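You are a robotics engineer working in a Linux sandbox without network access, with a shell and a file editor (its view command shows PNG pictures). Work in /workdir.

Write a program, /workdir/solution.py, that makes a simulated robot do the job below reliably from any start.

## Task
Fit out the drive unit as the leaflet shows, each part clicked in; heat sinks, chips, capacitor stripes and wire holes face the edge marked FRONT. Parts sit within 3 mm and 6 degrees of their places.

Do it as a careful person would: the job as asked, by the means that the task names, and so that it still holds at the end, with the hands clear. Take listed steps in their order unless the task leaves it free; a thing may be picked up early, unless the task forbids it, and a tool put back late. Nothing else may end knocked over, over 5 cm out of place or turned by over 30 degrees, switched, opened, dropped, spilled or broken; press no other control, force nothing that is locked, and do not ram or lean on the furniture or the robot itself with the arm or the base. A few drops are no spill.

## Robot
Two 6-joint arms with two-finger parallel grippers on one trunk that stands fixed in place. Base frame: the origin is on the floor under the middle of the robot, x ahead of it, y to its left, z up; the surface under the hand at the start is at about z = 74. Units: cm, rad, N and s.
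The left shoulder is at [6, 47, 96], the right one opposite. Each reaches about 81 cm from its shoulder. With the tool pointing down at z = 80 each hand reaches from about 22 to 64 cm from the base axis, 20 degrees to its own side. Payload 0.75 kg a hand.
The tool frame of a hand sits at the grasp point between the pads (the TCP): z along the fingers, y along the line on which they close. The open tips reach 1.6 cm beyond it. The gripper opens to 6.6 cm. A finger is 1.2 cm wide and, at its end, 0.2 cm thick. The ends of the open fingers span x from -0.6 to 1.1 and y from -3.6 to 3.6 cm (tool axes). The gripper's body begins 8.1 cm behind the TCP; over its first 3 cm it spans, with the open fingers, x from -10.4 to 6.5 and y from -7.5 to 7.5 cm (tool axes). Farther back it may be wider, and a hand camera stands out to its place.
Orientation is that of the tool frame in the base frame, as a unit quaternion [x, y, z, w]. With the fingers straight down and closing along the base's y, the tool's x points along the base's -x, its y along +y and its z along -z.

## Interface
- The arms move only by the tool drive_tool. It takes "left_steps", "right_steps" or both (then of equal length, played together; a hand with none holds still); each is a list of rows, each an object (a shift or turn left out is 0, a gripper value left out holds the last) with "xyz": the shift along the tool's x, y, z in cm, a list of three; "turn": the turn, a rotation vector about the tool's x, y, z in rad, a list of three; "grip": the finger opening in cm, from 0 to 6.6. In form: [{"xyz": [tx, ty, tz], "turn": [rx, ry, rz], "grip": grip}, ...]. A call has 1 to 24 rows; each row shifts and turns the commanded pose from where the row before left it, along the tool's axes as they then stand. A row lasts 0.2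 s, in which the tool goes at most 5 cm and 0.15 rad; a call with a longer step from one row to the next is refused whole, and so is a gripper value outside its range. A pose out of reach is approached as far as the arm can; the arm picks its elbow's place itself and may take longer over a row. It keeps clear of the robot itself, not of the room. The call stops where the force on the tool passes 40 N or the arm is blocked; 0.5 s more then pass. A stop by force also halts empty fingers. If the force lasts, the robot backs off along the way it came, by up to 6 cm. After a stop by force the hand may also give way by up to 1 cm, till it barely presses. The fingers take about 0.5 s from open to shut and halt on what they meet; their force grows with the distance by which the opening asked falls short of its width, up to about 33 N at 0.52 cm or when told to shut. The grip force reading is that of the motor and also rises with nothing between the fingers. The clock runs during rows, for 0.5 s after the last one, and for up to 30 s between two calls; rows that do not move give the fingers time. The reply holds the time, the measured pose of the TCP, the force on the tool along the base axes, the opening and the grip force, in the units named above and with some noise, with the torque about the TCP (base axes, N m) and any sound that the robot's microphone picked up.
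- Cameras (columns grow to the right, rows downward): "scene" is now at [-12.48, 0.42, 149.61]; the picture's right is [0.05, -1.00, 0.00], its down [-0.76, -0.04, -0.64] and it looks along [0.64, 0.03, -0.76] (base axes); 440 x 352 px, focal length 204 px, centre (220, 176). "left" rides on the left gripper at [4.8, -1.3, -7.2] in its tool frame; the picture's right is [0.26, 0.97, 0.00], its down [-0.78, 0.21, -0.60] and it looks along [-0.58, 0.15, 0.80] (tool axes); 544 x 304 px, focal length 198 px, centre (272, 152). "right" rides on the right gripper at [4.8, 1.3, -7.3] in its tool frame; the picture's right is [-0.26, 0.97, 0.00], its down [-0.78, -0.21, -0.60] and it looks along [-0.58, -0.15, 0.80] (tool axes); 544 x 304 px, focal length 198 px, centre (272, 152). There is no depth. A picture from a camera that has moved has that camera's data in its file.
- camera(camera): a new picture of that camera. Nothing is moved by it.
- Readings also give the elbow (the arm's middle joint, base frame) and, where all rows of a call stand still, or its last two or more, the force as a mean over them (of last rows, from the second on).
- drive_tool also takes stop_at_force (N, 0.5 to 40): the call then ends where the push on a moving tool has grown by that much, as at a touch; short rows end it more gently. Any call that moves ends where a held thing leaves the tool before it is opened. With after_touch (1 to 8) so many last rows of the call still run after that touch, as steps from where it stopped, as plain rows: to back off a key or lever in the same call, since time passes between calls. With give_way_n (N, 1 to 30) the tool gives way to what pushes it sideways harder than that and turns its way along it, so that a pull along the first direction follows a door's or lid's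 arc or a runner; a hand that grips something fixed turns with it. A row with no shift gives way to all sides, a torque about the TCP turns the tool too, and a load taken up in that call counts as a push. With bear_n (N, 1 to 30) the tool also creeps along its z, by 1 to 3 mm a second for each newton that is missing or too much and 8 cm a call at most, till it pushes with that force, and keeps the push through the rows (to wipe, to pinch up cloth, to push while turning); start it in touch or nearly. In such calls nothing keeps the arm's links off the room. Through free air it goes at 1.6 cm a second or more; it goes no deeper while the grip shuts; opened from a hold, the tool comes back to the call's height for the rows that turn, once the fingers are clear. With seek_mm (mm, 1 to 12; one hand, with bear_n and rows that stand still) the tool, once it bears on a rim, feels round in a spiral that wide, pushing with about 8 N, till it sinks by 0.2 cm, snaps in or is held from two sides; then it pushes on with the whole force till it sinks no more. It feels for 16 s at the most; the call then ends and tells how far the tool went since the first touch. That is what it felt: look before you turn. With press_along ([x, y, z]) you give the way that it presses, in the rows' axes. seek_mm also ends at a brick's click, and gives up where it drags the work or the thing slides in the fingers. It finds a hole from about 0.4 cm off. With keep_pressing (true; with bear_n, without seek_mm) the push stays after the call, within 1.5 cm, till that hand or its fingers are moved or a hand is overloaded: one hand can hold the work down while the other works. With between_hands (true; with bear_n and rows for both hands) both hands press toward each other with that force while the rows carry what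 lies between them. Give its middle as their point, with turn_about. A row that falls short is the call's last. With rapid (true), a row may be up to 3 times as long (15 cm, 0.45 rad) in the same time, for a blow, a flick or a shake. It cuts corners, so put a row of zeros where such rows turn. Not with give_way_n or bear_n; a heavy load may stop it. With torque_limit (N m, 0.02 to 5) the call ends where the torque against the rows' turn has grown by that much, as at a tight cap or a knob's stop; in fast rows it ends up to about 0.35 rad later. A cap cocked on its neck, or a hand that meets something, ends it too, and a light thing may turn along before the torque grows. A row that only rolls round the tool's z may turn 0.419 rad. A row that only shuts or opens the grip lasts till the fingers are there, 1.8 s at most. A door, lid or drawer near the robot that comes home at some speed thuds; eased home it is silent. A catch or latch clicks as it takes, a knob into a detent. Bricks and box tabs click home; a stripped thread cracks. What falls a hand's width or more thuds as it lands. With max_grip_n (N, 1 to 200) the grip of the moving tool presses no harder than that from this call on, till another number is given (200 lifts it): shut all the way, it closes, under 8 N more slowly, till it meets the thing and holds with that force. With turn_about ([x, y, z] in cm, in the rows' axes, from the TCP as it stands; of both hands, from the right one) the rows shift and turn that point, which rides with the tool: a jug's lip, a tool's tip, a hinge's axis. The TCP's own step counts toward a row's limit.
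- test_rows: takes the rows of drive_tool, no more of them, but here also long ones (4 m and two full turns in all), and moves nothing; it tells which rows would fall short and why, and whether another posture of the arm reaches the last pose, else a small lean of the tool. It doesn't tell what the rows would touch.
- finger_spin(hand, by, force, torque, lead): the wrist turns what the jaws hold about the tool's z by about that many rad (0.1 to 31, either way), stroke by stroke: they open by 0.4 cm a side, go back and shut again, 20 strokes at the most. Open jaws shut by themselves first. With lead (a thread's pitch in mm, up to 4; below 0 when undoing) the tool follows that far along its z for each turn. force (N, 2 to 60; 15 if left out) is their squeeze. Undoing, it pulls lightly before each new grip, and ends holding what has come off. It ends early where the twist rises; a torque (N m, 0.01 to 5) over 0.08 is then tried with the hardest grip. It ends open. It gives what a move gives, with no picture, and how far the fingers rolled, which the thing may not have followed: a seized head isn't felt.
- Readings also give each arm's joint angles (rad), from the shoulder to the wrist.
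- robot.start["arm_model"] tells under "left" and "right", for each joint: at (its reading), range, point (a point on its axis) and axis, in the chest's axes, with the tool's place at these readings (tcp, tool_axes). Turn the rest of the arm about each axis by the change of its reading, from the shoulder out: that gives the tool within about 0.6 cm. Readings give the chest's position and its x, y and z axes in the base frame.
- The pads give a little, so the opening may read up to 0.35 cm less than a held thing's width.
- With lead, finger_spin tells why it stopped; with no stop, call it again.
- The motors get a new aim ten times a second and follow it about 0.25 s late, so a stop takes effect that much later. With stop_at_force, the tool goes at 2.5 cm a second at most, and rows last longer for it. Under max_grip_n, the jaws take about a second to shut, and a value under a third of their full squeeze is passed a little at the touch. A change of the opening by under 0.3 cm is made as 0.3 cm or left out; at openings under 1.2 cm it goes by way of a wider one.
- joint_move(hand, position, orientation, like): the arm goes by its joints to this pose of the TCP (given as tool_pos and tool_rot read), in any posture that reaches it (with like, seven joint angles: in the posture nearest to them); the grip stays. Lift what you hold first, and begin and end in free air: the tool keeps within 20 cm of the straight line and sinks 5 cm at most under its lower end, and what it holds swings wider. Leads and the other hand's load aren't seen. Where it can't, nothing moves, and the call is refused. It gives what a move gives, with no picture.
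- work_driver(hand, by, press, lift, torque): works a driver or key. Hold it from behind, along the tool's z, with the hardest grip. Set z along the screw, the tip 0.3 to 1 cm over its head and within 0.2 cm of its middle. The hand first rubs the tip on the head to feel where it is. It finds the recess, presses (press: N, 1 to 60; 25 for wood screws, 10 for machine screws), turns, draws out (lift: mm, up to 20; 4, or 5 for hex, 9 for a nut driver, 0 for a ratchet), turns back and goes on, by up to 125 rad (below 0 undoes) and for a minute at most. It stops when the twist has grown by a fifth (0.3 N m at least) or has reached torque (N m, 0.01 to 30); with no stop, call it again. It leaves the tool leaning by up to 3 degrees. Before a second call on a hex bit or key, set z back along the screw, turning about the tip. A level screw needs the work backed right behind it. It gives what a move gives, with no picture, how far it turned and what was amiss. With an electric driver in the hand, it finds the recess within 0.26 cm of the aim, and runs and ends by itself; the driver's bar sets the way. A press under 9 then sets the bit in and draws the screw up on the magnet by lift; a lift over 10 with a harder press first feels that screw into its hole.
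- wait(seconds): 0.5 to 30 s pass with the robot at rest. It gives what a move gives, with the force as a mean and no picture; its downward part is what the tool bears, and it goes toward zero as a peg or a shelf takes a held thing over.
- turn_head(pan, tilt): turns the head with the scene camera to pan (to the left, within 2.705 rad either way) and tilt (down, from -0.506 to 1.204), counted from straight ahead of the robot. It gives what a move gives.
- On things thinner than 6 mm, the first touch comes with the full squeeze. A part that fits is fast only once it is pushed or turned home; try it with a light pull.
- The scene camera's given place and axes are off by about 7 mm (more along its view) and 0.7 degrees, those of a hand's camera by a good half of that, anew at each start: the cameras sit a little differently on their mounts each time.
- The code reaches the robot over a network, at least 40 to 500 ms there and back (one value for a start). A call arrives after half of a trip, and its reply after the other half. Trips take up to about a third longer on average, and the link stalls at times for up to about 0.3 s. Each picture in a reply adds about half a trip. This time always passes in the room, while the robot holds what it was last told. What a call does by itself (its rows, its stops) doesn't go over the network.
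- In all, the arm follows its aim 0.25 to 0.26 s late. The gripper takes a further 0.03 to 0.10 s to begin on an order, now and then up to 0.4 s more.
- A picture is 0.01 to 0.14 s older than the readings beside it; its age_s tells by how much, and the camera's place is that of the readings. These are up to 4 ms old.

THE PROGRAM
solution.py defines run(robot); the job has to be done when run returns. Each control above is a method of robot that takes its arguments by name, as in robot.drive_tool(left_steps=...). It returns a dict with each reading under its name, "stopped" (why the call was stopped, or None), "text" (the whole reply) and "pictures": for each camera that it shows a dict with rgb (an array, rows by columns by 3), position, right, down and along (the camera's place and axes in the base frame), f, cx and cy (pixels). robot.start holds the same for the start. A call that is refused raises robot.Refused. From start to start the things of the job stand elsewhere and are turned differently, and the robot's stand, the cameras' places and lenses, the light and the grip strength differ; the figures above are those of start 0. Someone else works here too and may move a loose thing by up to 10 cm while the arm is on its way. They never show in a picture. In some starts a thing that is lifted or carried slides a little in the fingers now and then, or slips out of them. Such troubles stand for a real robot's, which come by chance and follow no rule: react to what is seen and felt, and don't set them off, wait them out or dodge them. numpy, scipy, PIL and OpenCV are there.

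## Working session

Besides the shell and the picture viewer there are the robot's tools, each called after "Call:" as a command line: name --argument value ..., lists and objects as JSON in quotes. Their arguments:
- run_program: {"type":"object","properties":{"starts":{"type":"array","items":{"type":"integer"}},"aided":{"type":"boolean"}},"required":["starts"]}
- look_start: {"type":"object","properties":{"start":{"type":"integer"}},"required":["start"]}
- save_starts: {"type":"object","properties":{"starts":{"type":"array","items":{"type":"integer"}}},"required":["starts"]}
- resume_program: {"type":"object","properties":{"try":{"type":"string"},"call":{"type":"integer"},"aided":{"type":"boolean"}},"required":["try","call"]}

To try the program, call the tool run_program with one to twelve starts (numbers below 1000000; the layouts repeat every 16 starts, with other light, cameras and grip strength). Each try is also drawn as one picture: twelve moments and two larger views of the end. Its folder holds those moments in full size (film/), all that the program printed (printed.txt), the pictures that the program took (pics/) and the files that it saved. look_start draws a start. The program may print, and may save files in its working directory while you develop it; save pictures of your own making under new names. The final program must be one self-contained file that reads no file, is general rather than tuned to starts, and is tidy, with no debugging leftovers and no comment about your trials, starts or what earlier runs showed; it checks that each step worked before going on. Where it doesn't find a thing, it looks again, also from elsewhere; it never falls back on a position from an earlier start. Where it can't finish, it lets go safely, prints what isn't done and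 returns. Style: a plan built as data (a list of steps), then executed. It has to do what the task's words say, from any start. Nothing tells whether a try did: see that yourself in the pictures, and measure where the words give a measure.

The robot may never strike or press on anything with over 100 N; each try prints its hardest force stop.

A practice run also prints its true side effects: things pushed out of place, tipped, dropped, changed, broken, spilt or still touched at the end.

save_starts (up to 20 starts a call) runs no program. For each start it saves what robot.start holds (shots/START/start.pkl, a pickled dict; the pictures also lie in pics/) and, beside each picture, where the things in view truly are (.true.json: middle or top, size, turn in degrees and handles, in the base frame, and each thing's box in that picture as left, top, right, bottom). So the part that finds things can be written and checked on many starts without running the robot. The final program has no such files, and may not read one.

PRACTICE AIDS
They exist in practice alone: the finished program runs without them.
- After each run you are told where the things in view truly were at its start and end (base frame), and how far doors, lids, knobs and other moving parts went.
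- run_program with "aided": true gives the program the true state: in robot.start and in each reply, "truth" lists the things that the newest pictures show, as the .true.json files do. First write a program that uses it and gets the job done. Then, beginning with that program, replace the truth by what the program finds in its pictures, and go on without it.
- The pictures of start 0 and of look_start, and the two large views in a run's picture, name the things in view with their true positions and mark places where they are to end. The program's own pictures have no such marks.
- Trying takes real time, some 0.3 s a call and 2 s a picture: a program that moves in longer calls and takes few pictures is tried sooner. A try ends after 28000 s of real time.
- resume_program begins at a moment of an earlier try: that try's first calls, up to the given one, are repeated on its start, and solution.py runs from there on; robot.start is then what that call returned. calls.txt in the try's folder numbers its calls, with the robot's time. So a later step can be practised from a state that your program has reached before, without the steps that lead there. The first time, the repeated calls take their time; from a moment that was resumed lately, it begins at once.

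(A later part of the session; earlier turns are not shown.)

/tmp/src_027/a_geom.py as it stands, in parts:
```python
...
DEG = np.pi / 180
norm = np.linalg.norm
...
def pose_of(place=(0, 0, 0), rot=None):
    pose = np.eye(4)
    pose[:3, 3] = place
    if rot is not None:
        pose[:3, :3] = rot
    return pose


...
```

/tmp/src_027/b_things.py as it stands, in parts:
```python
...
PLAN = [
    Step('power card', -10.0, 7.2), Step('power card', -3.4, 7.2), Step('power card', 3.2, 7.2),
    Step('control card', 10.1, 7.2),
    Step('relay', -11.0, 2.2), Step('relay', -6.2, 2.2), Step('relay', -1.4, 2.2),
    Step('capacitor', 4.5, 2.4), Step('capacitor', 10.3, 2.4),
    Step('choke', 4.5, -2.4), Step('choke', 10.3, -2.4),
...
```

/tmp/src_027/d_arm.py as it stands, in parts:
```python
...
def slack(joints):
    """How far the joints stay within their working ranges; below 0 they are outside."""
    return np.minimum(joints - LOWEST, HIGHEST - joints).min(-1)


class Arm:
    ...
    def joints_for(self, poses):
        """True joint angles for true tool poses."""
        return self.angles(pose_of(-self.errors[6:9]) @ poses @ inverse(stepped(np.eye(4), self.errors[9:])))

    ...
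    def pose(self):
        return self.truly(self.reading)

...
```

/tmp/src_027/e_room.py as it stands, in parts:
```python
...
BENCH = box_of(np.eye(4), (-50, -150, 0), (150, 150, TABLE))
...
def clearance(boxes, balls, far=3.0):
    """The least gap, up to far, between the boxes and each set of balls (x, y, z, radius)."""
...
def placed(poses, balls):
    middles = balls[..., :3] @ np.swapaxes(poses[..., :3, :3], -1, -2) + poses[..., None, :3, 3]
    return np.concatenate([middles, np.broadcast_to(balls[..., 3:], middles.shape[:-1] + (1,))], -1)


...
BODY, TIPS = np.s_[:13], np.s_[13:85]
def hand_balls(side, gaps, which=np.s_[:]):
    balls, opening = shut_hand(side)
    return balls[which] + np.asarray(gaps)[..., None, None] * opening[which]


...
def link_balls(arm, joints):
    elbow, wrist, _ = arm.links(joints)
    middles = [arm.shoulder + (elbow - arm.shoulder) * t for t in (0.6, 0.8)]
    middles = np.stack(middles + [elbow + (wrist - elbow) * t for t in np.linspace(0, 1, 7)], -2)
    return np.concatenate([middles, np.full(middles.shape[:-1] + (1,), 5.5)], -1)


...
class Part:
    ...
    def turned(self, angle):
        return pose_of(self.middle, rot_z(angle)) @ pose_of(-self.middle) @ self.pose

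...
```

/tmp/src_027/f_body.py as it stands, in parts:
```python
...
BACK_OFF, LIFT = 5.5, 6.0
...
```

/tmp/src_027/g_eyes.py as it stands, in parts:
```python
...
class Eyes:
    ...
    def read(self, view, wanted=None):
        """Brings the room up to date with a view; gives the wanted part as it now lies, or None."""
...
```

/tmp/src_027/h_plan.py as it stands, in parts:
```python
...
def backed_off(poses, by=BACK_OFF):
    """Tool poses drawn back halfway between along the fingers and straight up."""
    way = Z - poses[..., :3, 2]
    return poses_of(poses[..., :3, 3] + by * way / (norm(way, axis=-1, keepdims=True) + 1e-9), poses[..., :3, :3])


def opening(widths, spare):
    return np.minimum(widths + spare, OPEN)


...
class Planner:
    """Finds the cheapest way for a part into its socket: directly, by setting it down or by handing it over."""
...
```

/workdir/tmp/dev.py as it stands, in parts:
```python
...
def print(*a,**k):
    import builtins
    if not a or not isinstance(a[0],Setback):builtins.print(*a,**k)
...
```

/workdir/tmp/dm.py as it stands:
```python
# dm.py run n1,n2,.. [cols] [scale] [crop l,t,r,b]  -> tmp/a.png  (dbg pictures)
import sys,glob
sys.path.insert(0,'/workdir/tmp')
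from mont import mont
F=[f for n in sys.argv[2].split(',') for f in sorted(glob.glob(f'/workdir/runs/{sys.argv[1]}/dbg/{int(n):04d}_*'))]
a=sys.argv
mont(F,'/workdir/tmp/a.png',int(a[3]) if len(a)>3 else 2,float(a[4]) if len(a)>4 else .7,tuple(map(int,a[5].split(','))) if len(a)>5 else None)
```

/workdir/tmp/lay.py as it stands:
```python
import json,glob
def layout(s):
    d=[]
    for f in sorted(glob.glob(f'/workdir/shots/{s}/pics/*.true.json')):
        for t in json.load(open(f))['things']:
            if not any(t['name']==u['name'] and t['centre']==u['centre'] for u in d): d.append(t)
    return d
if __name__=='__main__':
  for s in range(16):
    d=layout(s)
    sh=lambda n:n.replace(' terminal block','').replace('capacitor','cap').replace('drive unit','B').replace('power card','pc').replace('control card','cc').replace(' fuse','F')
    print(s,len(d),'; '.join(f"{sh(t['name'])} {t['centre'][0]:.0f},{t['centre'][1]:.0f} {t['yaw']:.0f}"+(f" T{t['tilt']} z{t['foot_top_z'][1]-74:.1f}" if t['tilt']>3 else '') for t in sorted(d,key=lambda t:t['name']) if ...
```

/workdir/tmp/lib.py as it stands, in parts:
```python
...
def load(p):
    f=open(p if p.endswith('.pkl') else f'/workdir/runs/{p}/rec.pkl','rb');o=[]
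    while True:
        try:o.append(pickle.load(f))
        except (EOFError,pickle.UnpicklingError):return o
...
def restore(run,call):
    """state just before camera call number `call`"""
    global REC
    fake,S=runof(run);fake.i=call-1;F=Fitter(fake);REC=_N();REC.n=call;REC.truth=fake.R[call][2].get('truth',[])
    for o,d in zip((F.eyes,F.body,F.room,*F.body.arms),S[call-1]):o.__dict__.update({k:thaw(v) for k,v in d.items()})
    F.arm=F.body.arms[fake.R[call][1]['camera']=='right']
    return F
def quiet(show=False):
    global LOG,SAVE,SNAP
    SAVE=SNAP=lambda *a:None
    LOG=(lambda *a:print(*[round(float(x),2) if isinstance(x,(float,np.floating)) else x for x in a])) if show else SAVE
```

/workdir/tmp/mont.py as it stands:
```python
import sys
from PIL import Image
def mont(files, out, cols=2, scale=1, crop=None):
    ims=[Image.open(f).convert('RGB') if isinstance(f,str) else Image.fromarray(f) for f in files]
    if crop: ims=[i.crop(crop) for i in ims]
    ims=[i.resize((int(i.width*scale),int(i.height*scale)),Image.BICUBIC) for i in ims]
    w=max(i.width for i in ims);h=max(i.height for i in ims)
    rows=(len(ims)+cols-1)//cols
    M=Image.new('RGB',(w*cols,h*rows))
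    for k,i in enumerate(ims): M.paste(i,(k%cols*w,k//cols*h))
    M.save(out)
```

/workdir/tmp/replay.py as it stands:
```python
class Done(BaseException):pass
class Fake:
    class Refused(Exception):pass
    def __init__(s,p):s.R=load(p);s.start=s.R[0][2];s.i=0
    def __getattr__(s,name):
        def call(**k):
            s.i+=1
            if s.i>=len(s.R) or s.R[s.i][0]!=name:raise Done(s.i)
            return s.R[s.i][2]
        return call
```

```bash
cd /workdir && sh tmp/lg.sh 027_start86 425 446 'settle|gone \[\]' | cut -c1-200; python3 - <<'E'
exec(open('/workdir/tmp/lib.py').read())
R=load('027_start86')
for n in (430,444,470,600,900):
    for k in range(n,n+30):
        if 'truth' in R[k][2] and R[k][0]=='camera':
            print(k,[(t['centre'],t['yaw'],t['tilt'],t['foot_top_z']) for t in R[k][2]['truth'] if t['name']=='relay']);break
E
cat src/e_room.py
```

```text
425 744 hold firm 0.87 881 loose 0.87 882 [-0. 0. -0.01 -0.01 -0.25 -0.02]
425 744 board 0.71 0.54 [-0.03 0.01 -0.01 0.05 -0.08 -0.06]
426 746 over [0.06 0.1 2.22 -0.2 0.17 0.43]
427 747 press [-0.02 -0.03 2.3 ] load 0.0 -2.5 0.22
428 748 press [0.03 0.05 2.29] load 0.0 -0.3 0.22
429 749 press [-0. 0.04 2.06] load 0.0 -1.5 0.22
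430 750 press [-0.01 0.05 1.95] load 0.0 -0.3 0.22
431 752 press [-0.01 -0.13 1.55] load 0.0 -1.7 0.22
432 753 press [-0.08 0.06 1.2 ] load 0.0 -1.2 0.22
433 754 press [0.01 0. 1.14] load 0.0 -0.1 0.22
434 755 press [0.01 0. 1.05] load 0.0 -0.5 0.22
435 756 press [0.02 0. 1.05] load 1.4 1.4 0.22
436 757 press [-0. 0.01 0.98] load 0.7 0.7 0.22
437 758 press [-0. 0.01 0.98] load 2.33 2.9 0.22
438 759 press [0.01 0.02 0.66] load 1.59 5.5 0.22
439 760 press [0. 0.01 0.61] load 3.44 5.9 0.3
440 762 press [0.03 -0.01 0.45] load 4.49 11.7 0.3
441 763 press [0.02 -0.02 0.43] load 6.57 6.8 0.3
442 764 << ['heard: snap']
442 764 press [0. -0.01 0.15] load 7.2 7.2 0.45
444 765 SEEN relay True [0.01 0. 0.2 0.09 0.01 0.17] lean 14.51 [('true', ([-0.06, -0.19, 0.2 ]), 0.0, 1)]
446 769 STEP Step(part='capacitor', x=4.5, y=2.4) cpu 59.97
446 769 plan 0 0.16 pick 0.08 skew 0.0 right close[-1. -0.3 0. ] along[0. 0. -1.] tip[0. 0. 2.1]
444 [([59.1, -0.2, 78.5], -166.0, 1, [76.6, 80.3]), ([54.4, -1.4, 78.4], -166.0, 0, [76.6, 80.2]), ([49.8, -2.5, 78.6], 14.0, 1, [76.7, 80.4])]
444 [([59.1, -0.2, 78.5], -166.0, 1, [76.6, 80.3]), ([54.4, -1.4, 78.4], -166.0, 0, [76.6, 80.2]), ([49.8, -2.5, 78.6], 14.0, 1, [76.7, 80.4])]
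479 [([59.1, -0.2, 78.5], -166.0, 1, [76.6, 80.3]), ([54.4, -1.4, 78.4], -166.0, 0, [76.6, 80.2]), ([49.8, -2.5, 78.6], 14.0, 1, [76.7, 80.4])]
605 [([59.1, -0.2, 78.5], -166.0, 1, [76.6, 80.3]), ([49.8, -2.5, 78.6], 14.0, 1, [76.7, 80.4])]
906 [([59.1, -0.2, 78.5], -166.0, 1, [76.6, 80.3]), ([54.4, -1.4, 78.4], -166.0, 0, [76.6, 80.2]), ([49.8, -2.5, 78.6], 14.0, 1, [76.8, 80.4])]
# ---------------------------------------------------------------- keeping clear

Box = namedtuple('Box', 'pose half')


def box_of(pose, low, high):
    low, high = np.asarray(low, float), np.asarray(high, float)
    return Box(pose @ pose_of((low + high) / 2), (high - low) / 2)


def boxes_of(kind, pose):
    low, high = kind.shape.low, kind.shape.high
    if kind.sort == 'card':
        return [box_of(pose, (low[0], -high[1], 0), high), box_of(pose, low + (0.6, 0, 1.9), high - (0.6, 0, 0.2))]
    return [box_of(pose, low, high)]


def quads_of(box):
    shape = Shape()
    shape.box(0, 0, 2 * box.half[:2], -box.half[2], box.half[2], 'white')
    return carry(box.pose, shape.quads)


BENCH = box_of(np.eye(4), (-50, -150, 0), (150, 150, TABLE))
STAND = box_of(np.eye(4), (-40, -70, 60), (16.8, 70, 84))
# The stand with the margin that the robot keeps from it, its posts, and the limits of the bench to both sides.
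FIXTURES = [box_of(np.eye(4), (-40, -70, 0), (18.1, 70, 84.5))]
FIXTURES += [box_of(pose_of((x, y, 0)), (-6, -6, 80), (6, 6, top)) for x, y, top in ((6, 47, 100), (6, -47, 100), (-12, 0, 155))]
FIXTURES += [box_of(pose_of((0, y, 0)), (-50, -20, 0), (150, 20, 200)) for y in (-83, 83)]
CLUTTER = box_of(np.eye(4), (-50, -150, 0), (150, 150, TABLE + 4))


def distances(box, points):
    """How far points lie outside a box; inside, below 0."""
    beyond = np.abs((points - box.pose[:3, 3]) @ box.pose[:3, :3]) - box.half
    return norm(np.maximum(beyond, 0), axis=-1) + np.minimum(beyond.max(-1), 0)


def clearance(boxes, balls, far=3.0):
    """The least gap, up to far, between the boxes and each set of balls (x, y, z, radius)."""
    flat = balls.reshape(-1, 4)
    gaps = np.full(len(flat), far)
    low, high = (np.ascontiguousarray((flat[:, :3] + sign * (flat[:, 3:] + far)).T) for sign in (-1, 1))
    for box in boxes:
        middle, extent = box.pose[:3, 3:], (np.abs(box.pose[:3, :3]) @ box.half)[:, None]
        near = np.flatnonzero(((low < middle + extent) & (high > middle - extent)).all(0))
        gaps[near] = np.minimum(gaps[near], distances(box, flat[near, :3]) - flat[near, 3])
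    return gaps.reshape(balls.shape[:-1]).min(-1, initial=far)


def gap_between(balls, others):
    """The least gap between each set of balls and one other set."""
    return (cdist(balls.reshape(-1, 4)[:, :3], others[:, :3]) - others[:, 3] - balls.reshape(-1, 4)[:, 3:]).reshape(
        balls.shape[:-2] + (-1,)).min(-1)


def placed(poses, balls):
    middles = balls[..., :3] @ np.swapaxes(poses[..., :3, :3], -1, -2) + poses[..., None, :3, 3]
    return np.concatenate([middles, np.broadcast_to(balls[..., 3:], middles.shape[:-1] + (1,))], -1)


@lru_cache(None)
def shut_hand(side):
    """Balls that cover the gripper, with a margin round its body but none at the fingertips, and how they open."""
    balls = [(x, 0, z, 3.9, 0) for x in (-8.3, -4.5) for z in (-11.2, -13.5)]
    balls += [(0, y, -10.4, 3.4, 0) for y in (-5.6, -2.8, 0, 2.8, 5.6)]
    balls += [(5.2, -1.4 * side, -8.6, 2.1, 0), (3.5, -0.8 * side, -11.5, 2.8, 0), (0, 0, -14, 4.2, 0), (0, 0, -17, 4.2, 0)]
    loops = finger_loops(0, 1)
    for loop in [loops[0] + (loops[1] - loops[0]) * t for t in (0, 0.25, 0.5, 0.75, 1, 1.3)] + loops[2:10:2]:
        points = np.vstack([loop, (loop[0] + loop[1]) / 2, (loop[2] + loop[3]) / 2])
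        balls += [(x, y * finger, z, 0.05 * (1.6 - z), finger / 2) for x, y, z in points for finger in (1, -1)]
    for loop, edge, finger in itertools.product(loops[1:5] + loops[6:7], (1, -1), (1, -1)):
        (x, y, z), (wide, thick, _) = loop.mean(0), np.ptp(loop, axis=0) / 2
        balls.append((x + edge * (wide - thick), y * finger, z, 1.4 * thick, finger / 2))
    return np.array(balls)[:, :4], np.array(balls)[:, 4:] * (0, 1, 0, 0)


BODY, TIPS = np.s_[:13], np.s_[13:85]


def hand_balls(side, gaps, which=np.s_[:]):
    balls, opening = shut_hand(side)
    return balls[which] + np.asarray(gaps)[..., None, None] * opening[which]


def part_balls(shape):
    grid = np.array(list(itertools.product(*np.linspace(shape.low, shape.high, 3).T)))
    return np.c_[grid, np.zeros(len(grid))]


def link_balls(arm, joints):
    elbow, wrist, _ = arm.links(joints)
    middles = [arm.shoulder + (elbow - arm.shoulder) * t for t in (0.6, 0.8)]
    middles = np.stack(middles + [elbow + (wrist - elbow) * t for t in np.linspace(0, 1, 7)], -2)
    return np.concatenate([middles, np.full(middles.shape[:-1] + (1,), 5.5)], -1)


def arm_balls(arm, joints, gap):
    """Balls that cover an arm, its gripper and what it holds."""
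    balls = hand_balls(arm.side, gap)
    if arm.part:
        balls = np.vstack([balls, placed(arm.hold, part_balls(arm.part.shape))])
    return np.concatenate([placed(pose_of(arm.errors[6:9]) @ arm.links(joints)[2], balls), link_balls(arm, joints)], -2)


class Part:
    """A loose part with its pose and the information on that pose."""

    def __init__(self, name, pose, info):
        self.name, self.pose, self.info = name, pose, info
        self.kind, self.shape = KINDS[name], KINDS[name].shape
        self.score, self.rivals, self.looks, self.sunk, self.hopeless = 0.0, [], 0, 0.0, False

    @property
    def middle(self):
        return carry(self.pose, self.shape.middle)

    def turned(self, angle):
        return pose_of(self.middle, rot_z(angle)) @ pose_of(-self.middle) @ self.pose

    def like(self, other, angle, height=0.35):
        return (self.name == other.name and abs(self.middle[2] - other.middle[2]) < height
                and min(apart(pose, other.pose)[1] for pose in self.pose @ twins_of(self.kind)) < angle)


class Room:
    """What is known about the things on the bench."""

    def __init__(self):
        self.board = self.tray = None
        self.leaflet, self.parts, self.filled = [], [], ()
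        # Tool poses at which something has gone wrong in the present step.
        self.snags = []

    def mark(self, step, filled):
        self.filled = tuple(other for other in PLAN if (filled if other == step else other in self.filled))

    def supports(self):
        """Boxes for what a part can lie on."""
        boxes = [BENCH]
        if self.tray is not None:
            boxes += [box_of(self.tray, (-x, -10.8, 0), (x, 10.8, z)) for x, z in ((10.6, 1.3), (11.9, 0.4))]
        if self.board is not None:
            boxes.append(box_of(self.board, (-13.9, -9.65, 0), (13.9, 9.65, PCB)))
            for step in PLAN:
                kind, seat = KINDS[step.part], self.board @ seat_of(step)
                x, y = np.array(kind.socket.outer) / 2
                boxes.append(box_of(seat, (-x, -y, -0.2), (x, y, kind.socket.top - FLOOR)))
                if step in self.filled:
                    boxes += boxes_of(kind, seat)
        return boxes

    def boxes(self, without=None):
        loose = [box for part in self.parts if part is not without for box in boxes_of(part.kind, part.pose)]
        return FIXTURES + self.leaflet + self.supports() + loose

    def heights(self, places):
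        """The height of the support at each place."""
        tops = np.full(len(places), TABLE)
        for box in self.supports():
            over = (np.abs((places - box.pose[:3, 3]) @ box.pose[:3, :2]) < box.half[:2]).all(1)
            tops = np.maximum(tops, over * (box.pose[2, 3] + box.half[2]))
        return tops

    def lying(self, name, pose):
        """A part at a rough pose; it may lean where its support is uneven."""
        kind = KINDS[name]
        middle = kind.shape.middle
        uneven = np.ptp(self.heights(carry(pose, middle + 1.1 * (part_balls(kind.shape)[:, :3] - middle)))) > 0.1
        lean = 0.2 if uneven or kind.sort == 'card' else 0.008
        info = belief(pose[:3, :3], (0.6, 0.6, 0.4 if uneven else 0.2), (lean, lean, 0.2))
        if kind.sort == 'card' and pose[2, 2] > 0.9:
            info = belief(np.eye(3), (0.6, 0.6, 0.2), (0.02, 0.005, 0.2))
        about = adjoint(pose_of(-middle))
        return Part(name, pose, about.T @ info @ about)

    def add(self, part):
        """Lists a part as resting on its support, and keeps how much lower it was seen."""
        corners = carry(part.pose, part.shape.quads.reshape(-1, 3))
        sunk = (np.minimum(self.heights(corners), self.heights(0.6 * corners + 0.4 * part.middle)) - corners[:, 2]).max()
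        if part.kind.sort == 'card' and part.pose[2, 2] > 0.9:
            sunk = TABLE + SLOT_FLOOR - part.pose[2, 3]
        part.sunk = sunk if abs(sunk) < 1.2 else 0.0
        for rival in part.rivals:
            rival.pose = shifted(rival.pose, part.sunk * Z)
        self.parts.append(part)

    def put(self, name, pose):
        """Lists a part that has been left at a pose."""
        part = self.lying(name, pose)
        part.score, part.rivals = 1.0, [part]
        self.add(part)
        return part

    def off_board(self, places):
        """How far places lie beside the board."""
        return distances(box_of(self.board, (-14, -10, -50), (14, 10, 50)), places)

    def shape(self):
        shape = Shape()
        shape.cap(oblong(50, 0, (200, 300), TABLE), 'mat')
        shape.band(*(carry(self.board, oblong(0, 0, size, z)) for size, z in (((28.5, 20), 0), ((27.7, 19.2), 1))), 'fin')
        shape.join(board_shape(self.filled), self.board)
        if self.tray is not None:
            shape.join(TRAY, self.tray)
        for part in self.parts:
            shape.join(part.shape, part.pose)
        return shape.done()
```

```bash
cd /workdir && sh tmp/lg.sh 027_start84 545 640 'settle|gone \[\]|press' | cut -c1-170 | head -50; ls runs/027_start84/ runs/027_start84/film | head -40; cat src/g_eyes.py
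```

```text
545 832 over [0.04 -0.1 1.45 -0.52 -0.32 -0.2 ]
557 845 << ['heard: snap']
559 846 SEEN choke True [-0.01 -0.09 -0.05 -0.55 -0.18 -0.12] lean 1.91 [('true', ([-0.03, -0.24, 0.1 ]), 0.0, 1)]
561 850 STEP Step(part='choke', x=10.3, y=-2.4) cpu 53.47
561 850 plan 1 7.54 pick 6.4 skew -18.0 right close[-1. 0. 0.] along[0. 0.5 -0.87] tip[0. 0.2 1.3]
563 856 board 0.79 11.12 [0.25 0.04 0.06 0.2 -0.14 0.3 ]
563 856 wanted ('choke', 0.74, 2.8, ([-0.05, -0.01, -0.22, -0.21, 0.83, -0.2 ]), 1)
563 856 cost 1.26 inf sunk 0.24
563 856 plan 1 8.22 pick 6.19 skew -18.0 right close[1. 0. 0.] along[0. 0.5 -0.87] tip[0. 0.2 1.3]
566 864 board 0.76 6.83 [-0.06 0.07 0.09 -0.42 -0.1 0.03]
566 864 wanted None
566 864 SETBACK the choke is not where it was
566 864 look at [61.95 -13.14 75.13] 0
568 868 board 0.81 2.0 [-0.03 -0.03 0.07 -0.25 -0.15 -0.08]
568 868 look at [64.92 -6.54 75.5 ] 0
570 872 board 0.69 3.57 [-0.09 -0.02 0.03 0.18 0.31 0.06]
570 872 blob [64.8 -5.1 75.5] ('choke', ([65.51, -4.94, 74.81]), 'up', ([-0. , -0.01, 1. ]), 0.74, 2.6, 1)
570 872 SETBACK no grip leads from the choke to its socket
570 872 look at [61.16 -43.64 75.5 ] 0
572 880 look at [65.17 21.16 75.5 ] 0
574 883 tray 0.98 [-0.43 0.12 -0.32 0.18 -0.73 -0.56]
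574 883 look at [61.05 34.81 75.5 ] 0
579 892 look at [36.97 22.97 75.5 ] 0
581 895 tray 0.88 [0.36 -0.4 -0.08 0.94 -0.22 0.18]
581 895 look at [37.46 -7.44 75.5 ] 0
583 898 board 0.76 1.9 [0.01 -0.07 0.05 0.09 -0.08 -0.06]
583 898 look at [61.5 -12.56 75.5 ] 0
585 902 board 0.74 20.76 [-0.15 0.08 0.17 0.48 0.51 -0.34]
585 902 look at [34. 44. 75.5] 0
587 905 look at [48. 44. 75.5] 0
589 908 tray 0.92 [-0.29 -0.56 0.79 0.04 2.54 0.69]
589 908 look at [34. -44. 75.5] 0
591 911 look at [48. -44. 75.5] 0
593 914 look at [41.92 0.79 77.4 ] 0
595 917 board 0.66 2.3 [0.01 -0.04 0.09 0.18 -0.14 -0.01]
595 917 look at [51.92 1.19 77.4 ] 0
597 920 board 0.67 0.9 [0.02 0.02 0.06 0.09 -0.06 -0.04]
597 920 tray 0.92 [0.61 -1.12 0.37 -0.29 -0.02 -0.16]
597 920 look at [42.28 -8.2 77.4 ] 0
600 927 board 0.8 0.89 [0.01 0.03 0. 0.04 -0.2 0.05]
600 927 look at [52.28 -7.8 77.4 ] 0
602 930 board 0.76 1.22 [-0.04 -0.01 -0.03 -0.06 0.11 0.2 ]
602 930 look at [42.64 -17.19 77.4 ] 0
604 932 board 0.81 2.24 [-0. 0.09 0.06 0.08 -0.08 -0.14]
604 932 look at [52.63 -16.79 77.4 ] 0
606 934 board 0.83 1.77 [0.02 -0.05 -0.01 -0.31 -0.11 -0.05]
606 934 look at [24. 48. 75.5] 0
608 937 look at [40. 48. 75.5] 0
610 939 tray 0.61 [-0.56 -0.26 0.33 -0.63 1.02 -0.49]
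610 939 look at [56. 48. 75.5] 0
runs/027_start84/:
calls.txt
dbg
film
film.png
log.txt
pics
printed.txt
rec.pkl
snap.pkl
solution.py

runs/027_start84/film:
00_0s.png
01_56s.png
02_135s.png
03_261s.png
04_501s.png
05_689s.png
06_855s.png
07_1107s.png
08_1441s.png
09_1671s.png
10_1918s.png
11_2119s.png
# ---------------------------------------------------------------- looking

# How far a hand's true pose strays from its calibrated one.
STRAY = np.diag(np.repeat((0.06, 0.25 * DEG), 3) ** 2)


class Eyes:
    """Takes pictures, and learns the place of the board and the errors of the arms from them."""

    def __init__(self, body):
        self.body, self.robot, self.room = body, body.robot, body.room
        self.state = np.zeros(33)
        self.doubt = np.diag(np.r_[ARM_SPREADS, ARM_SPREADS, 0, 0, 0] ** 2)
        self.scene, self.hints, self.lost = None, [], []

    def view(self, arm, offer=False):
        """A picture by a hand's camera; the other arm counts as in the way unless it offers a part."""
        SNAP(self)  #D
        view = View(self.robot.camera(camera=arm.name)['pictures'][arm.name])
        view.arm, view.reading = arm, arm.reading
        return self.set_up(view, offer)

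    def set_up(self, view, offer=False):
        arm = view.arm
        view.pose = arm.truly(view.reading) @ arm.mount
        view.free = 1 - grow(arm.fingers(view), 2)
        return view if offer else view.without(self.outline(view, self.body.other(arm)))

    def outline(self, view, arm):
        """The pixels that an arm covers in a view from elsewhere."""
        camera = inverse(view.pose)
        faces, _ = view.draw(carry(camera @ arm.pose, hand_shape(arm.gap, 11, arm.part, arm.hold).quads))
        mask = grow(np.float32(faces > 0), 3)
        for *middle, radius in placed(camera, np.vstack([placed(arm.pose, hand_balls(arm.side, 0, BODY)), link_balls(arm, arm.joints)])):
            if middle[2] > radius:
                cv2.circle(mask, view.pixels(np.array(middle)).astype(int).tolist(), int(view.f * radius / middle[2]), 1, -1)
        return mask

    def adopt(self, state):
        self.state = state
        self.body.arms[0].errors, self.body.arms[1].errors = state[:15], state[15:30]
        self.room.board = pose_of((*state[30:32], TABLE), rot_z(state[32]))

    def put_board(self, pose):
        self.adopt(np.r_[self.state[:30], pose[:2, 3], np.arctan2(pose[1, 0], pose[0, 0])])
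        self.doubt[30:] = self.doubt[:, 30:] = 0
        self.doubt[30:, 30:] = np.diag((2, 2, 0.04)) ** 2

    def board_from(self, view, state):
        errors = state[:15] if view.arm.side > 0 else state[15:30]
        return inverse(view.arm.truly(view.reading, errors) @ view.arm.mount) @ pose_of((*state[30:32], TABLE), rot_z(state[32]))

    def linearised(self, view, state):
        pose = self.board_from(view, state)
        slopes = np.array([step_between(pose, self.board_from(view, state + d)) for d in 1e-4 * np.eye(33)]).T / 1e-4
        lever = adjoint(inverse(view.arm.mount @ pose))
        return pose, slopes, slopes @ self.doubt @ slopes.T + lever @ STRAY @ lever.T

    def without_cards(self, view, board):
        """A view of the board at a pose without the fitted cards, which lean a little in their slots."""
        quads = [quads_of(box) for step in self.room.filled if KINDS[step.part].sort == 'card'
                 for box in boxes_of(KINDS[step.part], board @ seat_of(step))]
        return view.without(grow(view.draw(np.vstack(quads))[1], 2) > 0) if quads else view

    def sight_board(self, view, surprise=60):
        """The board's pose as this view has it, or None; a pose that is no surprise goes into the calibration."""
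        shape, arm, clear = board_shape(self.room.filled), view.arm, view
        if arm.part:
            clear = view.without(view.draw(carry(inverse(arm.mount) @ arm.hold, arm.part.shape.quads))[0] > 0)
        self.doubt[30:, 30:] += np.diag((0.02, 0.02, 0.001)) ** 2
        expected, slopes, doubt = self.linearised(view, self.state)
        prior, starts = np.linalg.inv(doubt), [expected]
        if np.trace(doubt[:3, :3]) > 0.2:
            shifts = itertools.product((-4, -2, 0, 2, 4) if self.doubt[30, 30] > 2 else (0,), repeat=2)
            slid = [slide(clear, shape, expected @ pose_of((x, y, 0)), 4, 45, (-0.06, 0, 0.06)) for x, y in shifts]
            starts += [pose for _, pose in sorted(slid, key=lambda each: -each[0])[:4]]
        fits = (Fit(self.without_cards(clear, start), shape, start, (4, 4, 2, 2, 1, 1), prior, expected) for start in starts)
        fit = max(fits, key=Fit.evidence)
        miss = step_between(expected, fit.pose)
        LOG('  board', fit.match, miss @ prior @ miss, dstep(expected, fit.pose)); view.fit = fit  #D
        if fit.match < 0.45 or miss @ prior @ miss > surprise:
            return None
        if miss @ prior @ miss > 60:
            return view.pose @ fit.pose
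        state = self.state
        for _ in range(2):
            expected, slopes, doubt = self.linearised(view, state)
            miss = step_between(expected, fit.pose) + slopes @ (state - self.state)
            state = self.state + self.doubt @ slopes.T @ np.linalg.solve(doubt, miss)
        noise = np.linalg.inv(fit.info + 1e-3 * np.eye(6))
        self.doubt -= self.doubt @ slopes.T @ np.linalg.solve(doubt + noise, slopes @ self.doubt)
        self.adopt(state)
        view.pose = view.arm.truly(view.reading) @ view.arm.mount
        return view.pose @ fit.pose

    def overview(self):
        """The scene camera's picture, with the arms out of the way."""
        for arm in self.body.arms:
            self.body.park(arm)
        view = View(self.robot.camera(camera='scene')['pictures']['scene'])
        view.pose = view.pose if self.scene is None else self.scene
        for arm in self.body.arms:
            view = view.without(self.outline(view, arm))
        return Scan(view, self.room)

    def find_board(self):
        """The board's pose as the scene camera has it; the head turns if it is not in sight."""
        for pan, tilt in ((0, 0.9), (0.35, 0.95), (-0.35, 0.95), (0, 0.9)):
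            scan = self.overview()
            pose = scan.slab(board_shape(self.room.filled), ('pcb', 'leaf'), PCB, 1, self.room.board)
            if pose is not None:
                self.put_board(pose)
                return scan, pose
            self.body.note(self.robot.turn_head(pan=pan, tilt=tilt))
            self.scene = None
        raise Setback('the drive unit is not in sight')

    def keep_board(self, view):
        """The board's pose in a view that ought to show it well; it is sought anew if it has been moved."""
        pose = self.sight_board(view)
        if pose is None:
            self.put_board(self.room.board)
            pose = self.sight_board(view, 200)
        if pose is None:
            self.body.glide(view.arm, shifted(view.arm.pose, 4 * Z))
            self.find_board()
            raise Setback('the drive unit is not where it was')
        return pose

    def calibrate(self, arm):
        """Looks at the board from several sides; tells whether it was seen."""
        away = self.room.board[:3, 3] - arm.shoulder
        heading, reach = rot_z(np.arctan2(away[1], away[0])), min(norm(away[:2]), 56)
        views = [self.view(arm)]
        for spin, tilt, short, height in ((0, 10, 0, 92), (70, 0, 3, 86), (-70, 15, 2, 87)):
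            rot = heading @ rot_y(-tilt * DEG) @ rot_z(spin * DEG) @ DOWN
            for back in range(short, 30, 3):
                pose = pose_of(arm.shoulder * (1, 1, 0) + heading @ (reach - back, 0, height), rot)
                if self.body.room_for(arm, arm.joints_for(pose), OPEN, self.room.boxes()).min() > 2.9:
                    break
            self.body.travel(arm, pose, OPEN)
            views.append(self.view(arm))
        arm.find_mount(views)
        seen = [self.sight_board(self.set_up(view)) is not None for view in views[1:]]
        self.body.park(arm)
        return sum(seen) > 1

    def get_bearings(self):
        """Finds board, leaflet and tray, and calibrates the arms and the scene camera on the board."""
        for arm in self.body.arms:
            scan, board = self.find_board()
            self.room.leaflet = scan.leaflet()
            if not self.calibrate(arm):
                raise Setback(f'the {arm.name} camera does not make out the drive unit')
        camera = scan.view.pose[:3, 3]
        a, b = (carry(pose, PCB * Z) - camera for pose in (board, self.room.board))
        self.scene = scan.view.pose = pose_of(camera, rot_of(np.cross(a, b) / norm(a) / norm(b)) @ scan.view.pose[:3, :3])
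        self.room.leaflet, self.room.tray = scan.leaflet(), scan.slab(TRAY, ('black',), 1.3, 2)

    def sight_tray(self, view):
        fit = Fit(view, TRAY, inverse(view.pose) @ self.room.tray, (4, 4, 2, 2), belief(np.eye(3), (0.5, 0.5, 0.3), 0.012))
        LOG('  tray', fit.match, dstep(self.room.tray, view.pose @ fit.pose))  #D
        if fit.match > 0.55:
            self.room.tray = level(view.pose @ fit.pose)

    def read(self, view, wanted=None):
        """Brings the room up to date with a view; gives the wanted part as it now lies, or None."""
        room = self.room
        for shape, pose, sight in ((board_shape(room.filled), room.board, self.sight_board), (TRAY, room.tray, self.sight_tray)):
            if pose is not None and ((view.draw(carry(inverse(view.pose) @ pose, shape.quads))[0] > 0) * view.free).mean() > 0.07:
                sight(view)
        scan = Scan(view, room)
        if wanted:
            too_many = self.listed() - self.needed()
            room.parts = [part for part in room.parts if part is not wanted and (
                part.name not in too_many or norm(part.middle - wanted.middle) > 6.5)]
            self.follow_neighbours(scan, wanted.middle)
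            scan.expect()
            pixel = view.pixels(carry(inverse(view.pose), wanted.middle))
            old = wanted  #D
            wanted = scan.recognise({rival.name for rival in wanted.rivals}, pixel, wanted)
            LOG('  wanted', wanted and (wanted.name, round(wanted.match, 2), round(float(wanted.gain), 1), dstep(old.pose, wanted.pose), len(wanted.rivals)))  #D
            if wanted:
                room.add(wanted)
        scan.expect()
        LOG('  gone', [part.name for part in room.parts if part is not wanted and scan.lacks(part)])  #D
        room.parts = [part for part in room.parts if part is wanted or not scan.lacks(part)]
        if room.tray is not None:
            self.read_slots(scan, room.tray)
        for blob in scan.blobs():
            self.explain(scan, blob)
        SAVE('read', overlay(view, room.shape(), inverse(view.pose)))  #D
        return wanted

    def follow_neighbours(self, scan, place):
        """Corrects the places of the parts round a place."""
        for part in [part for part in self.room.parts if norm(part.middle - place) < 6.5]:
            self.room.parts.remove(part)
            scan.expect()
            seen = scan.follow(part)
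            if seen.score and seen.match > 0.7 and norm(seen.middle - part.middle) < 1.5:
                for rival, shift in itertools.product(part.rivals, [(seen.middle - part.middle) * (1, 1, 0)]):
                    rival.pose = shifted(rival.pose, shift)
            self.room.parts.append(part)

    def read_slots(self, scan, tray):
        """Lists the cards that stand in the tray, which also tell which way round it lies."""
        for quarter, (name, x, y) in itertools.product(range(4), SLOTS):
            turned = tray @ pose_of(rot=rot_z(quarter * np.pi / 2))
            card = self.room.lying(name, turned @ pose_of((x, y, SLOT_FLOOR)))
            near = norm(card.middle - scan.view.pose[:3, 3]) < 24
            if name in self.missing() and near and not self.known(card.middle) and len(scan.shown(card)[0]) > 500:
                card = scan.refine(card, reach=14)
                LOG('  slot', name, quarter, card.middle, card.match, card.gain)  #D
                if card.score and card.match > 0.75:
                    card.rivals, card.looks, self.room.tray = [card], 1, turned
                    self.room.add(card)

    def explain(self, scan, blob):
        """Lists the part that a spot shows, or keeps the spot for a nearer look."""
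        sight, missing = blob.place - scan.view.pose[:3, 3], self.missing()
        on_board = self.room.off_board(blob.place) < 0
        names = [name for name in blob.names if name in missing or not on_board]
        if not names or self.known(blob.place) or norm(sight) > 45:
            return
        if blob.whole and norm(sight) < 24 and sight[2] < -0.65 * norm(sight):
            part = scan.recognise(names, blob.pixel)
            LOG('  blob', blob.place, part and (part.name, part.middle, 'up', part.pose[2, :3], round(part.match, 2), round(float(part.gain), 1), len(part.rivals)))  #D
            if part and (self.known(part.middle) or part.name not in missing and self.near_alike(part)):
                return
            if part and (part.match > 0.7 + 0.05 * on_board and part.gain > 1.4 or part.name in missing and not on_board):
                self.room.add(part)
                scan.expect()
                return
        self.hints.append((norm(sight) + 10 * on_board, blob))

    def known(self, place):
        """Whether a known part, loose or fitted, lies at a place."""
        room = self.room
        things = [(part.shape, part.pose) for part in room.parts]
        things += [(KINDS[step.part].shape, room.board @ seat_of(step)) for step in room.filled]
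        return any(distances(box_of(pose, shape.low, shape.high), place) < 0.4 for shape, pose in things)

    def near_alike(self, part):
        return any(other.kind.paint == part.kind.paint and norm(other.middle - part.middle) < 4 for other in self.room.parts)

    def needed(self):
        return Counter(step.part for step in PLAN if step not in self.room.filled)

    def listed(self):
        return Counter(part.name for part in self.room.parts + [arm.part for arm in self.body.arms] if part and not part.hopeless)

    def missing(self):
        return self.needed() - self.listed()

    def look_at(self, place, unlike=()):
        """A near view of a place by a free hand, or None."""
        body = self.body
        for distance, arm in itertools.product((10, 15, 20), sorted(body.arms, key=lambda arm: -arm.side * place[1])):
            if norm(body.other(arm).pose[:3, 3] - place) < 30:
                body.park(body.other(arm))
            pose = body.viewpoint(arm, place, distance, unlike)
            if pose is not None:
                body.travel(arm, pose, OPEN)
                return self.view(arm)
        return None

    def places(self, names, thorough):
        """Where to look for parts of these names, the likeliest places first."""
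        def hinted(within, most):
            for _ in range(most):
                hints = [hint for hint in self.hints if hint[0] < within and not self.known(hint[1].place)
                         and set(hint[1].names) & set(self.missing()) & names]
                if hints:
                    place = min(hints, key=lambda hint: hint[0])[1].place
                    self.hints = [hint for hint in self.hints if norm(hint[1].place - place) > 3]
                    yield place

        yield from self.lost
        yield from hinted(34, 3)
        blobs = sorted(self.overview().blobs(afar=True), key=lambda blob: (not names & set(blob.names), -blob.place[1]))
        yield from (blob.place for blob in blobs if self.room.off_board(blob.place) > 0 and abs(blob.place[1]) < 57)
        yield from hinted(45 if thorough else 24, 8)
        yield from (np.array([x, 44 * side, TABLE + 1.5]) for side in (1, -1) for x in (34, 48))
        yield from hinted(45 if thorough else 24, 4)
        if thorough:
            over = carry(self.room.board, list(itertools.product((-9, 0, 9), (-5, 5), [PCB + 1])))
            for place in itertools.chain(over, ((x, y, TABLE + 1.5) for y in range(48, -49, -16) for x in (24, 40, 56, 72))):
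                yield np.array(place)
                yield from hinted(34, 2)

    def search(self, name=None):
        """Looks round for all parts that are still to be fitted, or everywhere for one of a name."""
        def found():
            return any(part.name == name and not part.hopeless for part in self.room.parts) if name else not self.missing()

        if name and not found():
            # The part may have been taken for another of its colour.
            self.room.parts = [part for part in self.room.parts if part.name == name or part.kind.paint != KINDS[name].paint]
        looks = []
        for place in self.places({name} if name else set(KINDS), bool(name)) if self.lost or not found() else ():
            sights = [sight for spot, sight in looks if norm(spot - place) < 3]
            if len(sights) < 2 and not self.known(place):
                LOG(' look at', place, len(sights))  #D
                view = self.look_at(place, sights)
                if view:
                    looks.append((place, place - view.pose[:3, 3]))
                    self.read(view)
            if found():
                break
        self.lost = []
        for part in [part for part in self.room.parts if part.name == name and not found()]:
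            self.make_sure(part)

    def find_popped(self, place):
        """Lists as loose again the part near a place that sits worst in its socket, unless all sit well."""
        misfits = []
        for step in self.room.filled:
            seated = Part(step.part, self.room.board @ seat_of(step), belief(np.eye(3), 0.5, 0.15))
            view = norm((seated.middle - place)[:2]) < 10 and self.look_at(seated.middle)
            if view and self.sight_board(view) is not None:
                scan = Scan(view, copy(self.room))
                scan.room.mark(step, False)
                scan.expect()
                seen = scan.refine(seated, reach=24)
                misfits.append((norm(seen.middle - seated.middle) if seen.score else 0.45, step))
                LOG('  popped?', misfits[-1], seen.match, dstep(seated.pose, seen.pose))  #D
        off, step = max(misfits, default=(0, None))
        if off > 0.35:
            self.room.mark(step, False)
            self.lost.append(self.room.put(step.part, self.room.board @ seat_of(step)).middle)

    def make_sure(self, part):
        """Looks at a part from more sides while it might lie another way than is thought."""
        sights = []
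        while part in self.room.parts and (len(part.rivals) > 1 or part.hopeless) and len(sights) < 3:
            LOG(' make sure', part.name, [round(float(r.score / part.score), 2) for r in part.rivals])  #D
            view = self.look_at(part.middle, sights)
            if not view:
                break
            sights.append(part.middle - view.pose[:3, 3])
            seen = self.read(view, part)
            if not seen and part.looks > 1 and not part.hopeless:
                self.room.parts = [other for other in self.room.parts if norm(other.middle - part.middle) > 1] + [part]
            part = seen or part
```

```bash
cd /workdir && cat tmp/raw.py | head -20; python3 tmp/dm.py 027_start84 563,570 2 .9; python3 - <<'E'
exec(open('/workdir/tmp/lib.py').read())
# all the disturber's moves seen in aided runs
for run in sorted(glob.glob('runs/02[127]_*')):
    R=load(run[5:]);last={}
    out=[]
    for n,(nm,k,r) in enumerate(R):
        if 'truth' not in r or nm not in('camera','start'):continue
        for t in r['truth']:
            c=np.array(t['centre'])
            if c[2]<76.6 and t['name']!='drive unit':
                d=min(norm(c[:2]-(6,s*47)) for s in(1,-1))
                if d>69 and not any(norm(c-o[1])<2 for o in out):out.append((t['name'],c,round(d,1),n))
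    print(run[5:],[o for o in out if 'leaflet' not in o[0]])
E
```

```text
# raw.py run n1,n2 cols scale crop -> tmp/a.png
import sys,pickle
sys.path.insert(0,'/workdir/tmp')
from mont import mont
a=sys.argv
F=[]
for run,ns in zip(a[1].split('/'),a[2].split('/')):
    f=open(f'/workdir/runs/{run}/rec.pkl','rb');R=[]
    while True:
        try:R.append(pickle.load(f))
        except Exception:break
    F+=[(255*(list(R[int(n)][2]['pictures'].values())[0]['rgb']/255.)**.75).astype('uint8') for n in ns.split(',')]
mont(F,'/workdir/tmp/a.png',int(a[3]) if len(a)>3 else 2,float(a[4]) if len(a)>4 else 1.4,tuple(map(int,a[5].split(','))) if len(a)>5 else None)
021_start48 []
021_start49 []
021_start50 [('relay', array([71.4, 17.4, 75.8]), np.float64(71.8), 0), ('relay', array([76.5, 28.6, 75.8]), np.float64(72.9), 0)]
021_start51 [('yellow fuse', array([74.9, 31.4, 74.4]), np.float64(70.6), 0)]
021_start52 []
021_start54 []
021_start56 []
021_start58 [('three-way terminal block', array([ 67.3, -15.2,  75.3]), np.float64(69.1), 0)]
021_start59 []
021_start60 [('relay', array([57.8, -1.2, 75.8]), np.float64(69.1), 0)]
021_start62 []
021_start63 []
022_start64 []
022_start65 []
022_start66 [('relay', array([71.4, 17.4, 75.8]), np.float64(71.8), 0), ('relay', array([76.5, 28.6, 75.8]), np.float64(72.9), 0)]
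022_start67 [('yellow fuse', array([74.9, 31.4, 74.4]), np.float64(70.6), 0)]
022_start68 []
022_start69 []
022_start70 []
022_start71 []
022_start72 []
022_start73 []
022_start74 [('three-way terminal block', array([ 67.3, -15.2,  75.3]), np.float64(69.1), 0)]
022_start75 []
027_start76 [('relay', array([57.8, -1.2, 75.8]), np.float64(69.1), 0)]
027_start77 []
027_start78 []
027_start79 []
027_start80 []
027_start81 []
027_start82 [('relay', array([71.4, 17.4, 75.8]), np.float64(71.8), 0), ('relay', array([76.5, 28.6, 75.8]), np.float64(72.9), 0)]
027_start83 [('yellow fuse', array([74.9, 31.4, 74.4]), np.float64(70.6), 0)]
027_start84 [('choke', array([65.5, -4.5, 75.2]), np.float64(73.1), 566)]
027_start85 []
027_start86 []
027_start89 []
```

View /workdir/tmp/a.png

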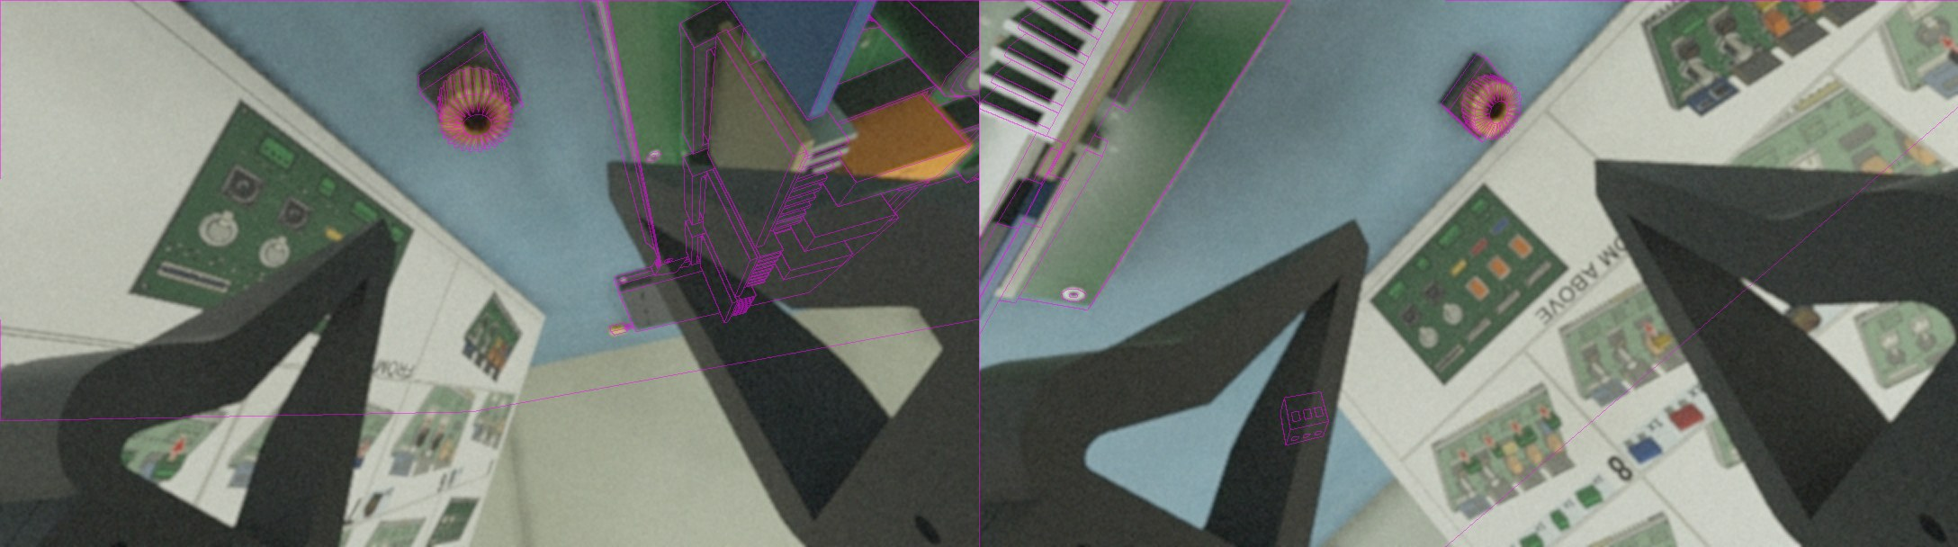

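```bash
cd /workdir && cat > tmp/k7.py <<'E'
exec(open('/workdir/tmp/lib.py').read())
quiet()
run,n,name=sys.argv[1],int(sys.argv[2]),sys.argv[3]
F=restore(run,n);step=[s for s in PLAN if s.part==name and s not in F.room.filled][0];pl=Planner(F.body,step);g=pl.grips
part=[p for p in F.room.parts if p.name==name][0];print(part.middle,part.pose[:3,:3],F.room.board[:3,3],np.degrees(F.eyes.state[32]),[(b.pose[:3,3],b.half) for b in F.room.leaflet])
boxes=F.room.boxes(part)
for arm in F.body.arms:
    print(arm.name,arm.errors[:9])
    sk=np.arange(-36,37,9)*DEG
    P=(np.array([part.turned(s) for s in sk])[:,None]@g.poses).reshape(-1,4,4);W=np.tile(g.widths,len(sk))
    J=arm.joints_for(P);ok=(P[:,2,2]<-.2)&(slack(J)>-.04);print(ok.sum(),(ok&(slack(J)>0)).sum())
    if not ok.any():continue
    P,J,W=P[ok],J[ok],W[ok]
    way=np.array([P,backed_off(P,2),backed_off(P),pose_of(LIFT*Z)@P]);H=placed(way,hand_balls(arm.side,opening(W,.7)));JW=arm.joints_for(way)
    th=[b for b in boxes if b is not BENCH and not any(b is l for l in F.room.leaflet)]
    M=np.c_[np.degrees(np.arccos(-P[:,2,2])),J[:,1:],slack(JW).min(0),np.ptp(JW,axis=0).max(-1),clearance(th,H[:,:,BODY]).min(0),clearance(th,H[:,:,13:]).min(0),clearance(F.room.leaflet,H[:,:,BODY]).min(0),clearance(F.room.leaflet,H[:,:,13:]).min(0),clearance(boxes,link_balls(arm,J))]
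    print('lean upper bend roll pitch spin | wayslack ptp | body fingers leafbody leaffing links')
    print(M[np.argsort(-M[:,8:].min(1))[:14]])
E
python3 tmp/k7.py 027_start84 572 choke; grep -n "def leaflet" -A32 src/e_scan.py
```

```text
[65.51 -4.94 75.11] [[-0.1  -0.99 -0.01]
 [ 0.99 -0.1   0.  ]
 [-0.   -0.01  1.  ]] [47.31 -7.99 74.  ] -87.63598741382344 [(array([84.11, -3.38, 83.07]), array([10.15, 21.5 , 15.  ]))]
left [ 0.    0.   -0.01 -0.03  0.01 -0.02  0.26  0.03 -0.26]
0 0
right [ 0.01  0.01 -0.   -0.05 -0.01  0.06 -0.29  0.03  0.45]
38 6
lean upper bend roll pitch spin | wayslack ptp | body fingers leafbody leaffing links
[[45.08  1.42  0.49  0.23  0.46 -0.31 -0.04  0.25 -0.91  2.01  3.    1.63  3.  ]
 [45.31  1.42  0.5   0.24  0.45 -0.32 -0.04  0.25 -0.93  2.    3.    1.63  3.  ]
 [45.08  1.42  0.5  -0.09  0.44  0.12 -0.03  0.25 -1.73  2.    3.    1.77  3.  ]
 [45.31  1.41  0.51 -0.09  0.43  0.11 -0.03  0.25 -1.76  1.99  3.    1.77  3.  ]
 [52.58  1.4   0.61  0.86  0.36 -1.05 -0.02  0.27 -1.99  1.35  3.    1.55  1.13]
 [52.58  1.37  0.67  0.57  0.22 -0.66 -0.06  0.29 -2.15  1.19  3.    1.67  1.25]
 [52.81  1.37  0.68  0.6   0.21 -0.68 -0.06  0.31 -2.18  1.18  3.    1.67  1.19]
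 [52.58  1.38  0.64 -0.78  0.29  0.91  0.    0.3  -2.96  1.02  3.    1.99  1.92]
 [52.81  1.38  0.65 -0.8   0.29  0.93  0.    0.31 -2.98  1.    3.    1.99  1.87]
 [60.08  1.39  0.72  1.53  0.31 -1.72 -0.01  0.39 -3.16  0.79  3.    1.51 -1.11]
 [60.08  1.42  0.66 -1.42  0.41  1.64 -0.03  0.3  -3.22  0.3   3.    2.24  0.27]
 [60.31  1.42  0.66 -1.44  0.41  1.67 -0.03  0.31 -3.25  0.28  3.    2.24  0.19]
 [60.31  1.37  0.76 -1.7   0.23  1.83 -0.02  0.52 -3.38  0.2   3.    2.04 -0.05]
 [60.08  1.37  0.75 -1.66  0.23  1.79 -0.02  0.52 -3.4   0.22  3.    2.04  0.03]]
206:    def leaflet(self):
207-        """A box round the leaflet, which leans back from the mat, in a list that may be empty."""
208-        view = self.view
209-        for pixels in islands(opened(self.misfits['white'] < 1.5, 2) > grow(1 - self.mat, 4), 200)[:1]:
210-            lowest = [(u, pixels[pixels[:, 0] == u, 1].max() + 0.5) for u in np.unique(pixels[:, 0])]
211-            places = view.places(lowest, TABLE)[:, :2]
212-            along, through = cv2.fitLine(places.astype('f'), cv2.DIST_L1, 0, 0.01, 0.01).reshape(2, 2)
213-            edge = places[np.abs((places - through) @ (along[1], -along[0])) < 2]
214-            foot = pose_of((*(edge[0] + edge[-1]) / 2, TABLE), rot_z(-np.arctan(along[0] / along[1])))
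215-            start = slide(view, LEAFLET, inverse(view.pose) @ foot, 1, 4)[1]
216-            prior = belief(np.eye(3), (2, 2, 0.05), (0.01, 0.02, 0.1))
217-            fit = Fit(view, LEAFLET, start, (1,) * 4, prior, inverse(view.pose) @ foot)
218-            foot = level(view.pose @ fit.pose) if fit.match > 0.3 else foot
219-            return [box_of(foot @ pose_of(rot=rot_y(0.46)), (-0.3, -21.5, 0), (20, 21.5, 30))]
220-        return []
221-
222-
```

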